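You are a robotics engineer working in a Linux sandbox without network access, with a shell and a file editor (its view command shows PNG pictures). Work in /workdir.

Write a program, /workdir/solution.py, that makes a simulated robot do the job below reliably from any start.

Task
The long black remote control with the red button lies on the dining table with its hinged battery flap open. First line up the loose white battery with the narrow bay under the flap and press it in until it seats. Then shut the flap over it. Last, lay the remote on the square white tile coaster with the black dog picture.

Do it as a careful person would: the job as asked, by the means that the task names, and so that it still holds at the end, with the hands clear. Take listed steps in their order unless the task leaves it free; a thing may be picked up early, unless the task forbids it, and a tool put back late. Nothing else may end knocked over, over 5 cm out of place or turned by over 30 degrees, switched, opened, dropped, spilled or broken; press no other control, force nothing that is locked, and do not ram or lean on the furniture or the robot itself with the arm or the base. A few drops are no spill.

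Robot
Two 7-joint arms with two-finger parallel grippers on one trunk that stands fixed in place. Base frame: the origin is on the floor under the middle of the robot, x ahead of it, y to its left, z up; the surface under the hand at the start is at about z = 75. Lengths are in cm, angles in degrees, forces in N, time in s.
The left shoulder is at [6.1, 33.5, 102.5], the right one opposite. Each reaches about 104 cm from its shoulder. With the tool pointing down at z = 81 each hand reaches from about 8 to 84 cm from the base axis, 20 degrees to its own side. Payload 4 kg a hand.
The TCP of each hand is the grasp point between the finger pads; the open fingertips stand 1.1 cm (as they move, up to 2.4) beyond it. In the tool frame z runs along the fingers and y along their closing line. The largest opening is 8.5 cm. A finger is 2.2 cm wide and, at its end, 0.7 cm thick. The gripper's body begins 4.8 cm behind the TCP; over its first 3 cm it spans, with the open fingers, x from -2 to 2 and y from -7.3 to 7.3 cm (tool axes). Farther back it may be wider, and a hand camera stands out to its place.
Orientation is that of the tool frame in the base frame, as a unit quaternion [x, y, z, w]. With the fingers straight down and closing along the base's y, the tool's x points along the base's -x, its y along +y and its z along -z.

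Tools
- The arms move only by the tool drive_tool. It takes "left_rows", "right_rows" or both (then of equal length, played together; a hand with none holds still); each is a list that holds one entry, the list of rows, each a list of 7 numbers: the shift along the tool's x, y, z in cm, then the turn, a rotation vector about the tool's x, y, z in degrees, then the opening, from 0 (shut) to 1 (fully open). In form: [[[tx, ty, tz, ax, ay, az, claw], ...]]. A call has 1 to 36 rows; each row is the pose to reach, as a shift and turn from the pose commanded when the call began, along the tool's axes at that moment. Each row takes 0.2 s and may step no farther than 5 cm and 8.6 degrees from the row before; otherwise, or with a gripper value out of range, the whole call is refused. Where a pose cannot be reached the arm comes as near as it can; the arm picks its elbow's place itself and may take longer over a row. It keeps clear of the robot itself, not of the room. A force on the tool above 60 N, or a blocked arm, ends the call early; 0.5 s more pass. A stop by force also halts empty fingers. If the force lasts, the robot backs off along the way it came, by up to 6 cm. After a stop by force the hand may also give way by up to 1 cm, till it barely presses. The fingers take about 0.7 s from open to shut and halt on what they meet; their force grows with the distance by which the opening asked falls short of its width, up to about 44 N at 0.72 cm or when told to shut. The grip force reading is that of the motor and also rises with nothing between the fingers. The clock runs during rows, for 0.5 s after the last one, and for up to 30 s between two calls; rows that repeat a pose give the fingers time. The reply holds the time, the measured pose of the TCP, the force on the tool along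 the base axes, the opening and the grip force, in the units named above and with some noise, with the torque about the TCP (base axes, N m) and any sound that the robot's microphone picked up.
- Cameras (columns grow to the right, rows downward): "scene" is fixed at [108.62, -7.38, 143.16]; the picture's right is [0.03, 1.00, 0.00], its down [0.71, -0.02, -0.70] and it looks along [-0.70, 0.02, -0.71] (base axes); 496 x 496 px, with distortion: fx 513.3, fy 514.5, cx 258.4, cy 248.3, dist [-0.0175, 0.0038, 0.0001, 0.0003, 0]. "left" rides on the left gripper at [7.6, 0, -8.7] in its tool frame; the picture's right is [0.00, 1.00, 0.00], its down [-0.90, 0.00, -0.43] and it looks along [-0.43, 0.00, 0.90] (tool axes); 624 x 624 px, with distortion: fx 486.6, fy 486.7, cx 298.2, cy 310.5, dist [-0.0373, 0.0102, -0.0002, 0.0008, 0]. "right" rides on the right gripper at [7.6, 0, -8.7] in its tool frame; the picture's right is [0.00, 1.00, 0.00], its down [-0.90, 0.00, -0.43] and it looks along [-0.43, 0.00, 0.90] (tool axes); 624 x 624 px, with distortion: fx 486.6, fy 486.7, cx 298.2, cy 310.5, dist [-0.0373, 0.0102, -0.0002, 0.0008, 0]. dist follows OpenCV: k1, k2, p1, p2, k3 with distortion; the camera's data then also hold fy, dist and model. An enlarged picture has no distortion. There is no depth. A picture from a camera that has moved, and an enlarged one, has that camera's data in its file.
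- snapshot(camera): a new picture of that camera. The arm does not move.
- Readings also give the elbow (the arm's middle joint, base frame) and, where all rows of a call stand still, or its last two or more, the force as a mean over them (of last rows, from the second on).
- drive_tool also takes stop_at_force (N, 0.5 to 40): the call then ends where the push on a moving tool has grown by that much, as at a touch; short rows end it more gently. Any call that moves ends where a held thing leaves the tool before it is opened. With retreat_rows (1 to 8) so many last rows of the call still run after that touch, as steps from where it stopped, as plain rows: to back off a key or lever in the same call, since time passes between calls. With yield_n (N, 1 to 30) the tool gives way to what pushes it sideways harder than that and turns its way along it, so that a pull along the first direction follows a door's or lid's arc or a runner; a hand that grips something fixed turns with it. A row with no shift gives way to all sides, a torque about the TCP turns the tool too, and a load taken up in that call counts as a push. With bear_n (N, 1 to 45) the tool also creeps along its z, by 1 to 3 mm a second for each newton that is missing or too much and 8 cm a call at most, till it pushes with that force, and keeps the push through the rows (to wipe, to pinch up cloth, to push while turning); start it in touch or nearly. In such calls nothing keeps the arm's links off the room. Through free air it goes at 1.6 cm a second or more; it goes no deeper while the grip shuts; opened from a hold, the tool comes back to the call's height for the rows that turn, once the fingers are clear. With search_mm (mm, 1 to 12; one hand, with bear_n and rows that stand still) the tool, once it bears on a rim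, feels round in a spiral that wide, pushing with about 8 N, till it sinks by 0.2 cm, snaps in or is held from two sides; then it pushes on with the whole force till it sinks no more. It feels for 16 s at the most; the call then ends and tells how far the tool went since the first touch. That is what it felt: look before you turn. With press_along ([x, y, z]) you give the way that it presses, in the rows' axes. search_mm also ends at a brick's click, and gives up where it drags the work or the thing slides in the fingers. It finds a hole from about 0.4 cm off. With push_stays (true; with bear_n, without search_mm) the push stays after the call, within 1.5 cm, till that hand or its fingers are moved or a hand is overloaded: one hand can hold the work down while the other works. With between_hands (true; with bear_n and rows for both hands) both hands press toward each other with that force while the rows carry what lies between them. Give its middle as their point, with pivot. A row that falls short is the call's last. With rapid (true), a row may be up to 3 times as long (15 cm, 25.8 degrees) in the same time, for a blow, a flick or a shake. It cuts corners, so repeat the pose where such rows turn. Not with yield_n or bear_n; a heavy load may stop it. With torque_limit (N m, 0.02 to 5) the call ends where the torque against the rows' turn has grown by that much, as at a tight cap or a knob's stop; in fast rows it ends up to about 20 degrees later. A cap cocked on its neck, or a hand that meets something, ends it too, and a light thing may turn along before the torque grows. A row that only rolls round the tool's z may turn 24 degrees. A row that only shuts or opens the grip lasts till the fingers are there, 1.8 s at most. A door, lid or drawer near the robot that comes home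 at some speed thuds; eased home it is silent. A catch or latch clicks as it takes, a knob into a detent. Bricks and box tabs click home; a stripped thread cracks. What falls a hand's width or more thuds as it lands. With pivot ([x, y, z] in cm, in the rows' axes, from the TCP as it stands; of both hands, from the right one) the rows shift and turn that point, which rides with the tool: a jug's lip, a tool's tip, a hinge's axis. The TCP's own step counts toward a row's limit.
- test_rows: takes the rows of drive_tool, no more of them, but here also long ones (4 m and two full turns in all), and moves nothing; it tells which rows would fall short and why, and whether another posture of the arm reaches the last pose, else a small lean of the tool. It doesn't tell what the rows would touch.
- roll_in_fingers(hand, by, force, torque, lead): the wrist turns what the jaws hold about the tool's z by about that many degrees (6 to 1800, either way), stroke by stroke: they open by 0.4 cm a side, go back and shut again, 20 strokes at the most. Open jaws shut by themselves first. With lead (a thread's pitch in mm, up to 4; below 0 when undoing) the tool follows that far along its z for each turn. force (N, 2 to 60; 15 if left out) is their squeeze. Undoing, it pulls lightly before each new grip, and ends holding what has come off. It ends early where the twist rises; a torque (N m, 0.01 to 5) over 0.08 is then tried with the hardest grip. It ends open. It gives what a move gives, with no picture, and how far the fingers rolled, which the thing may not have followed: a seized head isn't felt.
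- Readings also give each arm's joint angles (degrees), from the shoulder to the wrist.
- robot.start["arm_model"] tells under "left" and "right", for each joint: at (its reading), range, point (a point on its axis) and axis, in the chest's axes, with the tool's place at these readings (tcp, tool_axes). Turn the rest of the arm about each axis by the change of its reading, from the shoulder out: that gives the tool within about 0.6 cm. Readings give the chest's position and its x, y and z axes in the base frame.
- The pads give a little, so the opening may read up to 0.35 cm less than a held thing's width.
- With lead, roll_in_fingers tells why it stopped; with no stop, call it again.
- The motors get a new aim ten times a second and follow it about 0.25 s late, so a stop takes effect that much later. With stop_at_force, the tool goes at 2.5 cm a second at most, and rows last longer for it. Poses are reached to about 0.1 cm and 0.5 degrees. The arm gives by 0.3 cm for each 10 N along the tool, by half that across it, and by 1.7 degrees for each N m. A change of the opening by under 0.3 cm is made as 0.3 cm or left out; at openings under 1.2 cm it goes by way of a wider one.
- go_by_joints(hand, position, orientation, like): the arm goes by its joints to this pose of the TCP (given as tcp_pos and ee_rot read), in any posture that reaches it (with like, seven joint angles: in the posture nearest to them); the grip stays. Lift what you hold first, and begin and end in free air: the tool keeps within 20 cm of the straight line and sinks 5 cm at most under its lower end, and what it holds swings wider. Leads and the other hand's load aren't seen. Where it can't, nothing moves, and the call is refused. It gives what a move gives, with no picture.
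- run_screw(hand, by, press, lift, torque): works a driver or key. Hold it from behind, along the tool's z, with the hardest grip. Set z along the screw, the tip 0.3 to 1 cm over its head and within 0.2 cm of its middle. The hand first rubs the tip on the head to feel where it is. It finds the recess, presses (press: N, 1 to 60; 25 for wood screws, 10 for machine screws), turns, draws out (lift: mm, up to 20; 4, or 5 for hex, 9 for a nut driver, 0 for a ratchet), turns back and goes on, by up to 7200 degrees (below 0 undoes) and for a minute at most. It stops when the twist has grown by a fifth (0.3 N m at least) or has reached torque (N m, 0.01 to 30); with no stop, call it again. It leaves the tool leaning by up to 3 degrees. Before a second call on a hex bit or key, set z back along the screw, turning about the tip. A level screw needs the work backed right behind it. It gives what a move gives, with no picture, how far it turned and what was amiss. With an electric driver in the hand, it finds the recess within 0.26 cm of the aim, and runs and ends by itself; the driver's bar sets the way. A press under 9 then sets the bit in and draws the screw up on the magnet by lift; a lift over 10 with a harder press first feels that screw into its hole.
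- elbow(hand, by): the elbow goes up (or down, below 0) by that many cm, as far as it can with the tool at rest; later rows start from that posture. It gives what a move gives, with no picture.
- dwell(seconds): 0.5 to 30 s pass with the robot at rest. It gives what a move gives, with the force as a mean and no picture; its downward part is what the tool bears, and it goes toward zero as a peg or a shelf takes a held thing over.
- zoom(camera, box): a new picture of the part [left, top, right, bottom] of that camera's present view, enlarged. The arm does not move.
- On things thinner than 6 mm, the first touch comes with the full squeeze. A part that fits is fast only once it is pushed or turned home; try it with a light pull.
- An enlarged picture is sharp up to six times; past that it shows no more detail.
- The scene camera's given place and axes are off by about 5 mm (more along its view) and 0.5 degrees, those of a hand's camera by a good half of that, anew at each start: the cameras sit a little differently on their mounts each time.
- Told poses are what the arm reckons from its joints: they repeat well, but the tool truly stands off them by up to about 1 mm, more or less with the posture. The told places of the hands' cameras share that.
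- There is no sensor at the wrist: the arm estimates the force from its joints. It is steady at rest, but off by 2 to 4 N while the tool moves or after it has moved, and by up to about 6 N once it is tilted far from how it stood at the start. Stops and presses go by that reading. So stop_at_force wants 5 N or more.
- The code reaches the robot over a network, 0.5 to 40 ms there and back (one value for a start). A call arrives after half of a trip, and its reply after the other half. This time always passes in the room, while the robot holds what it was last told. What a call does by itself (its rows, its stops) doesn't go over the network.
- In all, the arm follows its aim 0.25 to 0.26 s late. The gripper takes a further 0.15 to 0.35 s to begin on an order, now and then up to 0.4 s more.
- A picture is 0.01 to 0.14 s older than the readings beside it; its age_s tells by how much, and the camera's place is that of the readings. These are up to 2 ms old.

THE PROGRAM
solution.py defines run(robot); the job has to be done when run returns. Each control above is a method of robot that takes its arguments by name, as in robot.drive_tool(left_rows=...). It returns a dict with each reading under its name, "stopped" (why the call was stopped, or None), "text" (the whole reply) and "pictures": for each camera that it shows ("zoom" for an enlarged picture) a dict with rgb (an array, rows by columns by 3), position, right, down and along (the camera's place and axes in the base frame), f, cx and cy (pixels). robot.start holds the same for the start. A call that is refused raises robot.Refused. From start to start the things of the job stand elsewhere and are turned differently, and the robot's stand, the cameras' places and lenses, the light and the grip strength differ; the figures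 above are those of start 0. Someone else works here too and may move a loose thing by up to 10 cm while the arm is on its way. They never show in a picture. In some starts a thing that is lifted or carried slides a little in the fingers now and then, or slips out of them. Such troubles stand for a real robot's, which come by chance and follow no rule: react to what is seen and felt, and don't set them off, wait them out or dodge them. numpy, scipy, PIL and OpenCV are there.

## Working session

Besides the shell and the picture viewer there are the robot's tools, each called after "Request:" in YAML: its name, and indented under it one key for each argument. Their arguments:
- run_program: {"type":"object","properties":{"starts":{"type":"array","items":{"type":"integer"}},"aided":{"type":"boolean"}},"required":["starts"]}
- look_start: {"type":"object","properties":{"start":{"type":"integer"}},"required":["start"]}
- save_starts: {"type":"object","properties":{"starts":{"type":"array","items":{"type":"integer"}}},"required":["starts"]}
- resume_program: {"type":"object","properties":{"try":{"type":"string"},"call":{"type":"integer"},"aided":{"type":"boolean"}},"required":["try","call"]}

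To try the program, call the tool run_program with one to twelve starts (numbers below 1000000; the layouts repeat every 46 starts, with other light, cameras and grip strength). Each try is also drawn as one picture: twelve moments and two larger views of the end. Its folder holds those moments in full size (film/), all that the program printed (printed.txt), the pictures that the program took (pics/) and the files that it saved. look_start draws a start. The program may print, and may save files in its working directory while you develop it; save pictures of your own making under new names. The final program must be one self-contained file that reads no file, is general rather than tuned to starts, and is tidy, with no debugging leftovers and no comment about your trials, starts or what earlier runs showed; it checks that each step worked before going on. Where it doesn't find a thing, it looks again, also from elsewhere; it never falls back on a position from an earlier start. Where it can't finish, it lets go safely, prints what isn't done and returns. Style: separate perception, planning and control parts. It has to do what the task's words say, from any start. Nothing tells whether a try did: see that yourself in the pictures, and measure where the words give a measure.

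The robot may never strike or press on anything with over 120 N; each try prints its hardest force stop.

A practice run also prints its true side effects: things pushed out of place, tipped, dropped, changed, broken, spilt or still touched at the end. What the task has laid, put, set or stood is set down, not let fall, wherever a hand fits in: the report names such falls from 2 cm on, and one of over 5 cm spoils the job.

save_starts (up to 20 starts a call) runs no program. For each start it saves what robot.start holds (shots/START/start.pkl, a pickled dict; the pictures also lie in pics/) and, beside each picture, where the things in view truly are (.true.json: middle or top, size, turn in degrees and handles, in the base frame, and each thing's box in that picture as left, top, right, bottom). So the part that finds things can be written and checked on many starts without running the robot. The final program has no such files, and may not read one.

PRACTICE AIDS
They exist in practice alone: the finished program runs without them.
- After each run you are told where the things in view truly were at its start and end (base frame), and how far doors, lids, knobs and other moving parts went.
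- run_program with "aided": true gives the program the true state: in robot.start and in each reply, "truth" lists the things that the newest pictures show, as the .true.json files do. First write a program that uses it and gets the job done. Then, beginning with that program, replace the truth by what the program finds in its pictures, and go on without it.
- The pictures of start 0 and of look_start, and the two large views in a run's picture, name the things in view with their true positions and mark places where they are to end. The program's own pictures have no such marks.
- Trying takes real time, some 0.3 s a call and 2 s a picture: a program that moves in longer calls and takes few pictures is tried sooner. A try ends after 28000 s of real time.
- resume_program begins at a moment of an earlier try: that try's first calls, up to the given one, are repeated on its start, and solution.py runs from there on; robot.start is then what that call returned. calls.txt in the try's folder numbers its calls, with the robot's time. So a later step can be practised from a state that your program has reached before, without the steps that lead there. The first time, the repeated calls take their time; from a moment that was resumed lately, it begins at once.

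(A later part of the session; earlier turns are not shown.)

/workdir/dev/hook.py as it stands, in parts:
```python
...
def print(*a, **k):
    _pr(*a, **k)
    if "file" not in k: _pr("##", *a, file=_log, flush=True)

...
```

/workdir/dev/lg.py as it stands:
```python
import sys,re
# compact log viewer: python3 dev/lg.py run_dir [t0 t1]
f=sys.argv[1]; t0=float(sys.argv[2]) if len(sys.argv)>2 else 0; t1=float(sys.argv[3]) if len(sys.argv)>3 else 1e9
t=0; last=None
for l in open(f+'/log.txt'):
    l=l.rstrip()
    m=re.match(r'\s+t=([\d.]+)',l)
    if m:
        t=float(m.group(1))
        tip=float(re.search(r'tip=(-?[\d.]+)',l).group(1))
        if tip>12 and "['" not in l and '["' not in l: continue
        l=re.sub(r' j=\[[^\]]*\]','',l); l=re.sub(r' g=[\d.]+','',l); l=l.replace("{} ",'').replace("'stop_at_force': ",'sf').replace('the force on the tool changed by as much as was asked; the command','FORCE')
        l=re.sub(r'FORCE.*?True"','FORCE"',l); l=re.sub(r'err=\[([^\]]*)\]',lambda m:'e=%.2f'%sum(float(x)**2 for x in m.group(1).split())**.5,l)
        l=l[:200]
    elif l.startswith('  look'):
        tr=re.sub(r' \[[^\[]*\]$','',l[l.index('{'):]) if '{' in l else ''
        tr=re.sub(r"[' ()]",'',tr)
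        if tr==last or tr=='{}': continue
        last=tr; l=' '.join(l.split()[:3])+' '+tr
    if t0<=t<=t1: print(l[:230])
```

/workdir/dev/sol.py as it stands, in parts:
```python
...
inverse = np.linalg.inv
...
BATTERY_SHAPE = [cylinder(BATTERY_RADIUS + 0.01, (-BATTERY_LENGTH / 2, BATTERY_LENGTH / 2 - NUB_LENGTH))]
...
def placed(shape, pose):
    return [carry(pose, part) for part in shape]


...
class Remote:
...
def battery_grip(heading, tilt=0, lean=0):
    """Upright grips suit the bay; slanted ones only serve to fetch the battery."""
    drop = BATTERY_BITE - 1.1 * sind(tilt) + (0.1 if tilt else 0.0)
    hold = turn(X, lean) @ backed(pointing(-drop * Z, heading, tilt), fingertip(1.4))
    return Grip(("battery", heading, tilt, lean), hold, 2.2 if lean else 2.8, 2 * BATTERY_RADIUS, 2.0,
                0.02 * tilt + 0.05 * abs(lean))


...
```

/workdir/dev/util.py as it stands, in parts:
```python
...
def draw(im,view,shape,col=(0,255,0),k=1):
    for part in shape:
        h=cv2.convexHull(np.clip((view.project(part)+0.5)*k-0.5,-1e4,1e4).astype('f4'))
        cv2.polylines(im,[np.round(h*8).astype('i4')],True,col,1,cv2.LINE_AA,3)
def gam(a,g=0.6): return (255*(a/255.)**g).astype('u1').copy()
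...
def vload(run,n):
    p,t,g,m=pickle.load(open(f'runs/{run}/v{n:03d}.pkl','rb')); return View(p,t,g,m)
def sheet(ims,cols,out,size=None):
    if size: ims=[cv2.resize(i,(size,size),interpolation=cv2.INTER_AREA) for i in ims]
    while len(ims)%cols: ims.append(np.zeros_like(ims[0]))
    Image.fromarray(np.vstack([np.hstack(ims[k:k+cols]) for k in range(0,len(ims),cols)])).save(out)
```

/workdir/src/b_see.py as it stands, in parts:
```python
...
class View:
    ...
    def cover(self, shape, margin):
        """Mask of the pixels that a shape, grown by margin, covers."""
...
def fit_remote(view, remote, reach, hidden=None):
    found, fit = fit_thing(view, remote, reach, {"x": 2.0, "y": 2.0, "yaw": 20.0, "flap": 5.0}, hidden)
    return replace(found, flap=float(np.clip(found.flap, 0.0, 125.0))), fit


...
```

```bash
cd /workdir && python3 dev/lg.py runs/016_start12 420 | grep  '^##\|^PLAN\|look\|read_scene\|refind_remote\|held thing\|stopped in row.*FORCE' | grep -v "sf6\|sf9" | cut -c1-180 | tail -62; cat > dev/t1.py <<'E'
from util import *
ims=[]
for n,r in [(28,Remote(63.14,30.77,15.09,116.7)),(29,Remote(62.74,30.83,17.41,124.8))]:
    v=vload('016_start12',n); g=inverse(battery_grip(0).hold); hid=v.cover(placed(BATTERY_SHAPE,v.tool@g),0.2)
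    f,fit=fit_remote(v,r,1.0,hid); im=gam(v.rgb,0.55); draw(im,v,f.shape); draw(im,v,Remote(63.0,31.05,15,118).shape,(255,255,0)); ims.append(im); print(f,fit.match,fit.seen)
sheet(ims,2,'pics/a.png')
E
python3 dev/t1.py
```

```text
## Trouble: the remote control is not where it was.
look 80 left {ontrol:[63.0,31.1,76.0],15.0,0,yflap:118.1,oaster:[56.6,-5.3,75.4],-151.0,0,attery:[66.1,15.3,75.7],89.0,11}
    read_scene R[63.14, 30.79, 15.09, 117.07, 0.0] B[66.04, 15.57, 88.68, 0.0] C[56.69, -5.44, 28.95] views [80, 81, 82, 83, 84]
## Putting the battery into the bay with the left hand.
PLAN left ('battery', 0, 0, 0) None [[66.1, 15.2, 77.8], [66.1, 15.2, 80.8], [65.8, 18.7, 80.9], [65.5, 22.1, 80.9], [65.5, 22.1, 80.9], [64.9, 24.3, 78.1]]
look 87 left {ontrol:[63.0,31.1,76.0],15.0,0,yflap:118.1,oaster:[56.6,-5.3,75.4],-151.0,0,attery:[65.3,22.6,79.0],15.0,7}
    refind_remote 87 R[62.7, 30.84, 17.3, 125.13, 0.0] m0.71 s0.36
look 88 left {ontrol:[63.0,31.1,76.0],15.0,0,yflap:118.1,oaster:[56.6,-5.3,75.4],-151.0,0,attery:[64.6,24.6,78.1],17.0,7}
    refind_remote 88 R[62.7, 30.89, 17.06, 128.77, 0.0] m0.62 s0.41
## Trouble: the remote control is not where it was.
look 89 left {ontrol:[63.0,31.1,76.0],15.0,0,yflap:118.1,oaster:[56.6,-5.3,75.4],-151.0,0,attery:[65.8,15.2,75.7],90.0,21}
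    read_scene R[63.11, 30.8, 15.09, 117.0, 0.0] B[65.8, 15.48, 88.87, 0.0] C[56.72, -5.44, 28.98] views [89, 90, 91, 92, 93]
## Putting the battery into the bay with the left hand.
PLAN left ('battery', 0, 0, 0) None [[66.1, 15.2, 77.8], [66.1, 15.2, 80.8], [65.8, 18.7, 80.9], [65.4, 22.2, 80.9], [65.4, 22.2, 80.9], [64.9, 24.3, 78.1]]
look 96 left {ontrol:[63.0,31.1,76.0],15.0,0,yflap:118.2,oaster:[56.6,-5.3,75.4],-151.0,0,attery:[65.3,22.6,78.9],15.0,3}
    refind_remote 96 R[62.7, 30.86, 17.36, 124.95, 0.0] m0.69 s0.36
look 97 left {ontrol:[63.0,31.1,76.0],15.0,0,yflap:118.2,oaster:[56.6,-5.3,75.4],-151.0,0,attery:[64.6,24.6,78.2],17.0,3}
    refind_remote 97 R[62.66, 30.91, 17.09, 128.75, 0.0] m0.61 s0.41
## Trouble: the remote control is not where it was.
look 98 left {ontrol:[63.0,31.1,76.0],15.0,0,yflap:118.2,oaster:[56.6,-5.3,75.4],-151.0,0,attery:[66.0,15.1,75.7],89.0,18}
    read_scene R[63.16, 30.81, 15.05, 117.14, 0.0] B[66.04, 15.29, 88.62, 0.0] C[56.7, -5.45, 28.94] views [98, 99, 100, 101, 102]
## Putting the battery into the bay with the left hand.
PLAN left ('battery', 0, 0, 0) None [[66.1, 15.2, 77.8], [66.1, 15.2, 80.8], [65.8, 18.7, 80.9], [65.5, 22.2, 80.9], [65.5, 22.2, 80.9], [64.9, 24.3, 78.1]]
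look 105 left {ontrol:[63.0,31.1,76.0],15.0,0,yflap:118.2,oaster:[56.6,-5.3,75.4],-151.0,0,attery:[65.3,22.7,78.9],15.0,3}
    refind_remote 105 R[62.69, 30.86, 17.25, 124.75, 0.0] m0.70 s0.36
look 106 left {ontrol:[63.0,31.1,76.0],15.0,0,yflap:118.2,oaster:[56.6,-5.3,75.4],-151.0,0,attery:[64.6,24.6,78.2],17.0,2}
    refind_remote 106 R[62.68, 30.9, 17.05, 129.28, 0.0] m0.57 s0.42
  t=795.4 l n=24 {sf12} p=[65.62, 20.98, 80.86] e=5.46 58.3 F=[-0.6, -0.4, 1.1] gap=0.0 tip=3.35 ['stopped in row 7 (left hand): the held thing left the tool; the commanded pose is
## Trouble: the thing slipped out of the fingers.
look 107 left {ontrol:[63.0,31.2,76.0],15.0,0,yflap:118.2,oaster:[56.6,-5.3,75.4],-151.0,0}
    read_scene R[63.12, 30.87, 15.3, 117.08, 0.0] B[84.79, -12.41, 39.12, 0.0] C[56.68, -5.45, 28.97] views [107, 108, 109, 110, 111]
PLAN right ('look', 180, 14, 180, 45) None [[74.5, -20.7, 83.2]]
look 113 right {ontrol:[63.0,31.2,76.0],15.0,0,yflap:118.2,oaster:[56.6,-5.3,75.4],-151.0,0,attery:[84.7,-12.3,75.7],37.0,12}
## Moving the remote control with the left hand.
PLAN left ('body', 3.0, -90, 0) R[63.0, 27.0, 15.0, 117.08, 0.0] [[62.3, 33.8, 76.9], [62.3, 33.8, 79.4], [62.3, 31.8, 79.4], [62.2, 29.9, 79.4], [62.2, 29.9, 76.9]]
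look 114 left {ontrol:[63.0,31.2,76.0],15.0,0,yflap:118.2,oaster:[56.6,-5.3,75.4],-151.0,0}
    refind_remote 114 R[62.95, 31.0, 14.79, 118.3, 0.0] m0.68 s0.80
    refind_remote 115 R[62.97, 31.08, 14.64, 117.97, 0.0] m0.67 s0.76
look 116 left {ontrol:[63.0,27.1,76.0],15.0,0,yflap:118.3,oaster:[56.6,-5.3,75.4],-151.0,0}
    read_scene R[63.12, 26.88, 14.52, 117.57, 0.0] B[84.81, -12.42, 38.71, 0.0] C[56.7, -5.47, 28.97] views [116, 117, 118, 119, 120]
## Moving the remote control with the left hand.
PLAN left ('body', 3.0, -90, 0) R[63.0, 23.0, 15.0, 117.57, 0.0] [[62.4, 29.8, 76.9], [62.4, 29.8, 79.4], [62.3, 27.8, 79.4], [62.2, 25.9, 79.4], [62.2, 25.9, 76.9]]
    refind_remote 121 R[62.92, 26.99, 14.41, 118.08, 0.0] m0.68 s0.80
    refind_remote 122 R[62.95, 27.05, 14.28, 117.54, 0.0] m0.67 s0.76
  t=923.3 l n=9 p=[62.23, 27.83, 79.35] e=1.93 0.4 F=[-0.6, -0.5, -1.1] gap=5.24 tip=2.29 ['stopped in row 6 (left hand): the held thing left the tool; the commanded pose is now th
## Trouble: the hand was stopped while carrying.
look 123 left {ontrol:[64.2,27.3,76.0],15.0,0,yflap:118.9,oaster:[56.6,-5.3,75.4],-151.0,0}
    read_scene R[64.42, 27.01, 14.7, 118.48, 0.0] B[84.83, -12.45, 38.7, 0.0] C[56.72, -5.48, 28.91] views [123, 124, 125, 126, 127]
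## Moving the remote control with the left hand.
PLAN left ('body', 1.0, -90, 15) R[65.0, 23.0, 15.0, 118.48, 0.0] [[64.1, 28.4, 77.2], [64.1, 28.4, 79.7], [64.4, 26.4, 79.7], [64.6, 24.4, 79.7], [64.6, 24.4, 77.2]]
    refind_remote 128 R[64.19, 27.21, 14.88, 117.36, 0.0] m0.75 s1.00
    refind_remote 129 R[64.23, 27.23, 14.76, 117.23, 0.0] m0.67 s1.00
  t=979.0 l n=9 p=[64.26, 27.03, 79.64] e=2.70 0.1 F=[-2.2, -0.7, 1.0] gap=5.0 tip=2.45 ['stopped in row 5 (left hand): the held thing left the tool; the commanded pose is now the 
## Trouble: the hand was stopped while carrying.
look 130 left {ontrol:[65.7,27.7,76.0],18.0,0,yflap:119.2,oaster:[56.6,-5.3,75.4],-151.0,0}
    read_scene R[65.89, 27.4, 17.26, 118.22, 0.0] B[84.78, -12.42, 38.84, 0.0] C[56.68, -5.46, 28.94] views [130, 131, 132, 133, 134]
## Moving the remote control with the left hand.
PLAN left ('body', 5.0, -90, 0) R[63.0, 25.0, 15.0, 118.22, 0.0] [[64.4, 32.2, 76.9], [64.4, 32.2, 79.4], [63.1, 31.0, 79.4], [61.7, 29.8, 79.4], [61.7, 29.8, 76.9]]
    refind_remote 135 R[65.69, 27.55, 17.11, 119.4, 0.0] m0.61 s0.71
look 136 left {ontrol:[65.7,27.7,76.0],18.0,0,yflap:119.2,oaster:[56.6,-5.3,75.4],-151.0,0,attery:[83.1,72.1,76.1],180.0,11}
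    refind_remote 136 R[65.75, 27.57, 17.11, 119.42, 0.0] m0.55 s0.64
## Not done: seat the battery; shut the flap; lay the remote control on the coaster
Remote(x=62.74024825430745, y=30.82067721678051, yaw=17.410910263844563, flap=124.89501291169904, base=0.0) 0.7399032063614234 0.36809815950920244
Remote(x=62.681727315170576, y=30.876966305791004, yaw=17.179985484005698, flap=125.0, base=0.0) 0.6246852549854431 0.40236686390532544
```

View /workdir/pics/a.png

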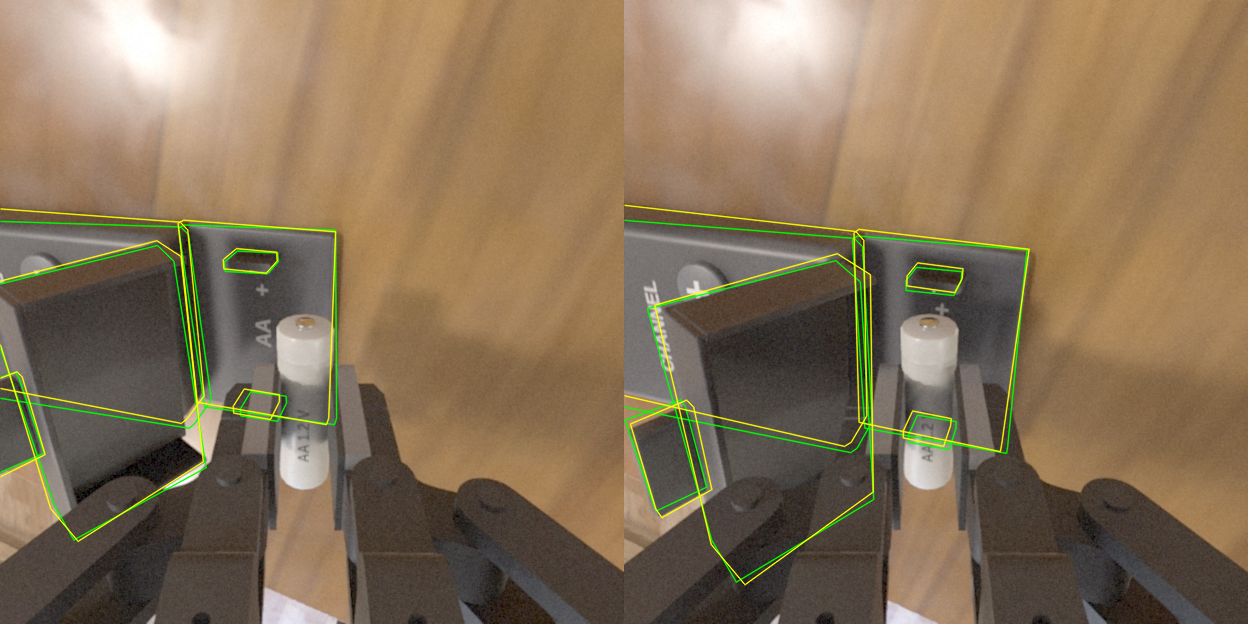

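```bash
cd /workdir && ls && wc -l src/*.py && cat build.sh && cat src/a_head.py
```

```text
build.sh
dev
pics
runs
shots
solution.py
src
start0
tbl.py
  233 src/a_head.py
  495 src/b_see.py
  384 src/c_plan.py
  409 src/d_act.py
 1521 total
#!/bin/bash
cd /workdir
cat src/a_head.py src/b_see.py src/c_plan.py src/d_act.py > dev/sol.py
if [ "$1" = final ]; then cp dev/sol.py solution.py; else cat dev/sol.py dev/hook.py > solution.py; fi
python3 -c "import ast;ast.parse(open('solution.py').read())"
"""Seat the loose battery in the remote control, shut its flap and lay the remote on the coaster.

The file has four parts: shapes and geometry, perception, planning and control.
Lengths are in cm, angles in degrees, forces in N; places are in the robot's base frame.
"""
import itertools
from collections import Counter
from dataclasses import dataclass, replace
from functools import cached_property, lru_cache

import cv2
import numpy as np
from scipy import ndimage
from scipy.spatial import cKDTree
from scipy.spatial.transform import Rotation

# ======================================================================================
# Shapes and geometry
# ======================================================================================

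HANDS = ("left", "right")
X, Y, Z = np.eye(3)
TABLE_Z = 75.0
FULL_GAP = 8.5
CAMERA = np.array([7.6, 0.0, -8.7])      # a hand's camera in the tool frame

# The remote's frame: origin under its middle, x across it toward the bay's plus contact,
# y along it toward the red button, z up.
REMOTE_WIDTH = 7.2
REMOTE_LENGTH = 17.5
RED_BUTTON = np.array([0.0, 6.3, 2.3])
HINGE = np.array([0.0, -3.95, 2.2])
SEAT = np.array([0.0, -6.21, 1.1])       # middle of the seated battery
FLAP_OPEN = 118.0

# The battery's frame: origin at its middle, x toward its plus end.
BATTERY_RADIUS = 0.7
BATTERY_LENGTH = 4.9
NUB_LENGTH = 0.08

COASTER_SIDE = 10.0
COASTER_HEIGHT = 0.8


class Trouble(Exception):
    """A step could not be carried out as planned."""


def sind(angle):
    return np.sin(np.radians(angle))


def cosd(angle):
    return np.cos(np.radians(angle))


def wrap(angle):
    return (angle + 180.0) % 360.0 - 180.0


def frame(place=(0.0, 0.0, 0.0), axis=Z, angle=0.0):
    """4 x 4 pose: turned by angle about axis, with its origin at place."""
    pose = np.eye(4)
    pose[:3, :3] = cv2.Rodrigues(np.radians(angle) * np.asarray(axis, float))[0]
    pose[:3, 3] = place
    return pose


def turn(axis, angle):
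    return frame(axis=axis, angle=angle)


def shifted(pose, step):
    """The pose moved by a step along the base axes."""
    return frame(step) @ pose


def carry(pose, points):
    """Points given in a frame, expressed in the frame's parent."""
    return np.asarray(points) @ pose[:3, :3].T + pose[:3, 3]


def backed(tool, distance):
    """A tool pose drawn back along its fingers."""
    return tool @ frame(-distance * Z)


def pointing(place, heading, tilt=0.0):
    """Tool pose with the fingers down and the camera toward heading; tilt swings the fingers that way too."""
    return frame(place, Z, heading) @ turn(X, 180.0) @ turn(Y, tilt)


inverse = np.linalg.inv


def box(xs, ys, zs):
    return np.array(list(itertools.product(xs, ys, zs)), float)


def bevelled_box(xs, ys, zs, bevel):
    inset = [(low + bevel, high - bevel) for low, high in (xs, ys, zs)]
    return np.vstack([box(xs, inset[1], inset[2]), box(inset[0], ys, inset[2]), box(inset[0], inset[1], zs)])


def cylinder(radius, xs, sides=24):
    return np.array([[x, radius * cosd(a), radius * sind(a)] for x in xs for a in np.arange(sides) * 360 / sides])


def flap_frame(angle):
    """The flap in the remote's frame: origin on the hinge, -y along the flap, z out of its top."""
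    return frame(HINGE, X, -angle)


def remote_shape(flap):
    """Shapes are lists of convex parts, each given by its corners."""
    width = (-REMOTE_WIDTH / 2, REMOTE_WIDTH / 2)
    body = bevelled_box(width, (-3.75, 8.75), (0.0, 2.0), 0.25)
    plate = box(width, (-8.7, -3.5), (0.0, 0.4))
    tabs = [box(xs, (-6.9, -5.52), (0.4, 1.5)) for xs in ((-2.9, -2.6), (2.6, 2.9))]
    shell = np.vstack([box(width, (-4.85, -0.15), (0.1,)), box(width, (-4.8, -0.48), (-1.6,))])
    lip = box((-1.25, 1.25), (-5.9, -4.7), (-0.45, -0.1))
    return [body, plate, *tabs, carry(flap_frame(flap), shell), carry(flap_frame(flap), lip)]


BATTERY_SHAPE = [cylinder(BATTERY_RADIUS + 0.01, (-BATTERY_LENGTH / 2, BATTERY_LENGTH / 2 - NUB_LENGTH))]
COASTER_SHAPE = [box(*[(-COASTER_SIDE / 2, COASTER_SIDE / 2)] * 2, (0.0, COASTER_HEIGHT))]


def fingertip(gap):
    """How far the fingertips stand beyond the TCP at this opening."""
    return float(np.interp(gap, (0.0, 1.4, 2.6, 5.08, 7.32, 8.5), (2.42, 2.42, 2.37, 2.08, 1.54, 1.1)))


def pad_shape(gap):
    """The two finger pads, in the tool frame."""
    half, tip = gap / 2, fingertip(gap)
    outline = [(1.1, tip - 3.75), (1.1, tip - 0.45), (0.97, tip - 0.13), (0.65, tip)]
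    return [np.array([[sign * x, side * y, z] for x, z in outline for sign in (1, -1) for y in (half, half + 0.68)])
            for side in (1, -1)]


def finger_shape(gap):
    """Pads, finger backs and links, in the tool frame."""
    half, tip = gap / 2, fingertip(gap)
    knuckle_y, knuckle_z = np.interp(gap, (0, FULL_GAP), (5.8, 6.6)), np.interp(gap, (0, FULL_GAP), (-6.3, -9.2))
    back = box((-0.75, 0.75), (half + 0.6, half + 1.35), (tip - 4.4, tip - 0.6))
    joint = box((-1.4, 1.4), (half + 0.3, half + 2.9), (tip - 5.0, tip - 3.8))
    link = np.vstack([box((-1.4, 1.4), (half + 1.9, half + 2.9), (tip - 4.9, tip - 3.9)),
                      box((-1.4, 1.4), (knuckle_y - 0.6, knuckle_y + 0.6), (knuckle_z - 0.6, knuckle_z + 0.6))])
    inner = np.vstack([box((-2, 2), (half + 0.2, half + 1.4), (tip - 5.2, tip - 4.2)), box((-2, 2), (0.7, 1.9), (-8.0,))])
    return pad_shape(gap) + [part * (1, side, 1) for part in (back, joint, link, inner) for side in (1, -1)]


def gripper_shape(gap):
    """The whole hand up to the wrist, in the tool frame."""
    return finger_shape(gap) + [
        box((-2.0, 2.0), (-3.8, 3.8), (-8.0, -4.8)), carry(turn(Y, -90), cylinder(4.6, (-31.0, -8.0), 8)),
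        box((-5.3, -3.5), (-2.0, 2.0), (-13.0, -8.5)), box((6.5, 10.2), (-2.2, 2.2), (-11.5, -7.5)),
        box((0.0, 8.7), (-5.0, 5.0), (-17.0, -13.5))]


def placed(shape, pose):
    return [carry(pose, part) for part in shape]


def cloud(shape, spacing=0.5):
    """Points spread over a shape, for distance checks."""
    points = []
    for part in shape:
        for a, b in itertools.combinations(part, 2):
            points.append(np.linspace(a, b, int(np.linalg.norm(b - a) / spacing) + 2))
    points = np.vstack(points)
    return points[np.unique(np.round(points / spacing), axis=0, return_index=True)[1]]


@dataclass(frozen=True)
class Remote:
    x: float
    y: float
    yaw: float
    flap: float
    base: float = 0.0                    # height of what it lies on, over the table

    @property
    def pose(self):
        return frame((self.x, self.y, TABLE_Z + self.base), Z, self.yaw)

    @property
    def shape(self):
        return placed(remote_shape(self.flap), self.pose)


@dataclass(frozen=True)
class Battery:
    x: float
    y: float
    yaw: float                           # toward the plus end once that is known
    base: float = 0.0

    @property
    def pose(self):
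        return frame((self.x, self.y, TABLE_Z + self.base + BATTERY_RADIUS), Z, self.yaw)

    @property
    def shape(self):
        return placed(BATTERY_SHAPE, self.pose)


@dataclass(frozen=True)
class Coaster:
    x: float
    y: float
    yaw: float

    @property
    def pose(self):
        return frame((self.x, self.y, TABLE_Z), Z, self.yaw)

    @property
    def shape(self):
        return placed(COASTER_SHAPE, self.pose)


def apart(a, b):
    return float(np.hypot(a.x - b.x, a.y - b.y))


def lies_over(point, remote, margin=0.0):
    """Is a point over the remote's footprint?"""
    u, v, _ = carry(inverse(remote.pose), point)
    return abs(u) < REMOTE_WIDTH / 2 + margin and abs(v) < REMOTE_LENGTH / 2 + margin
```

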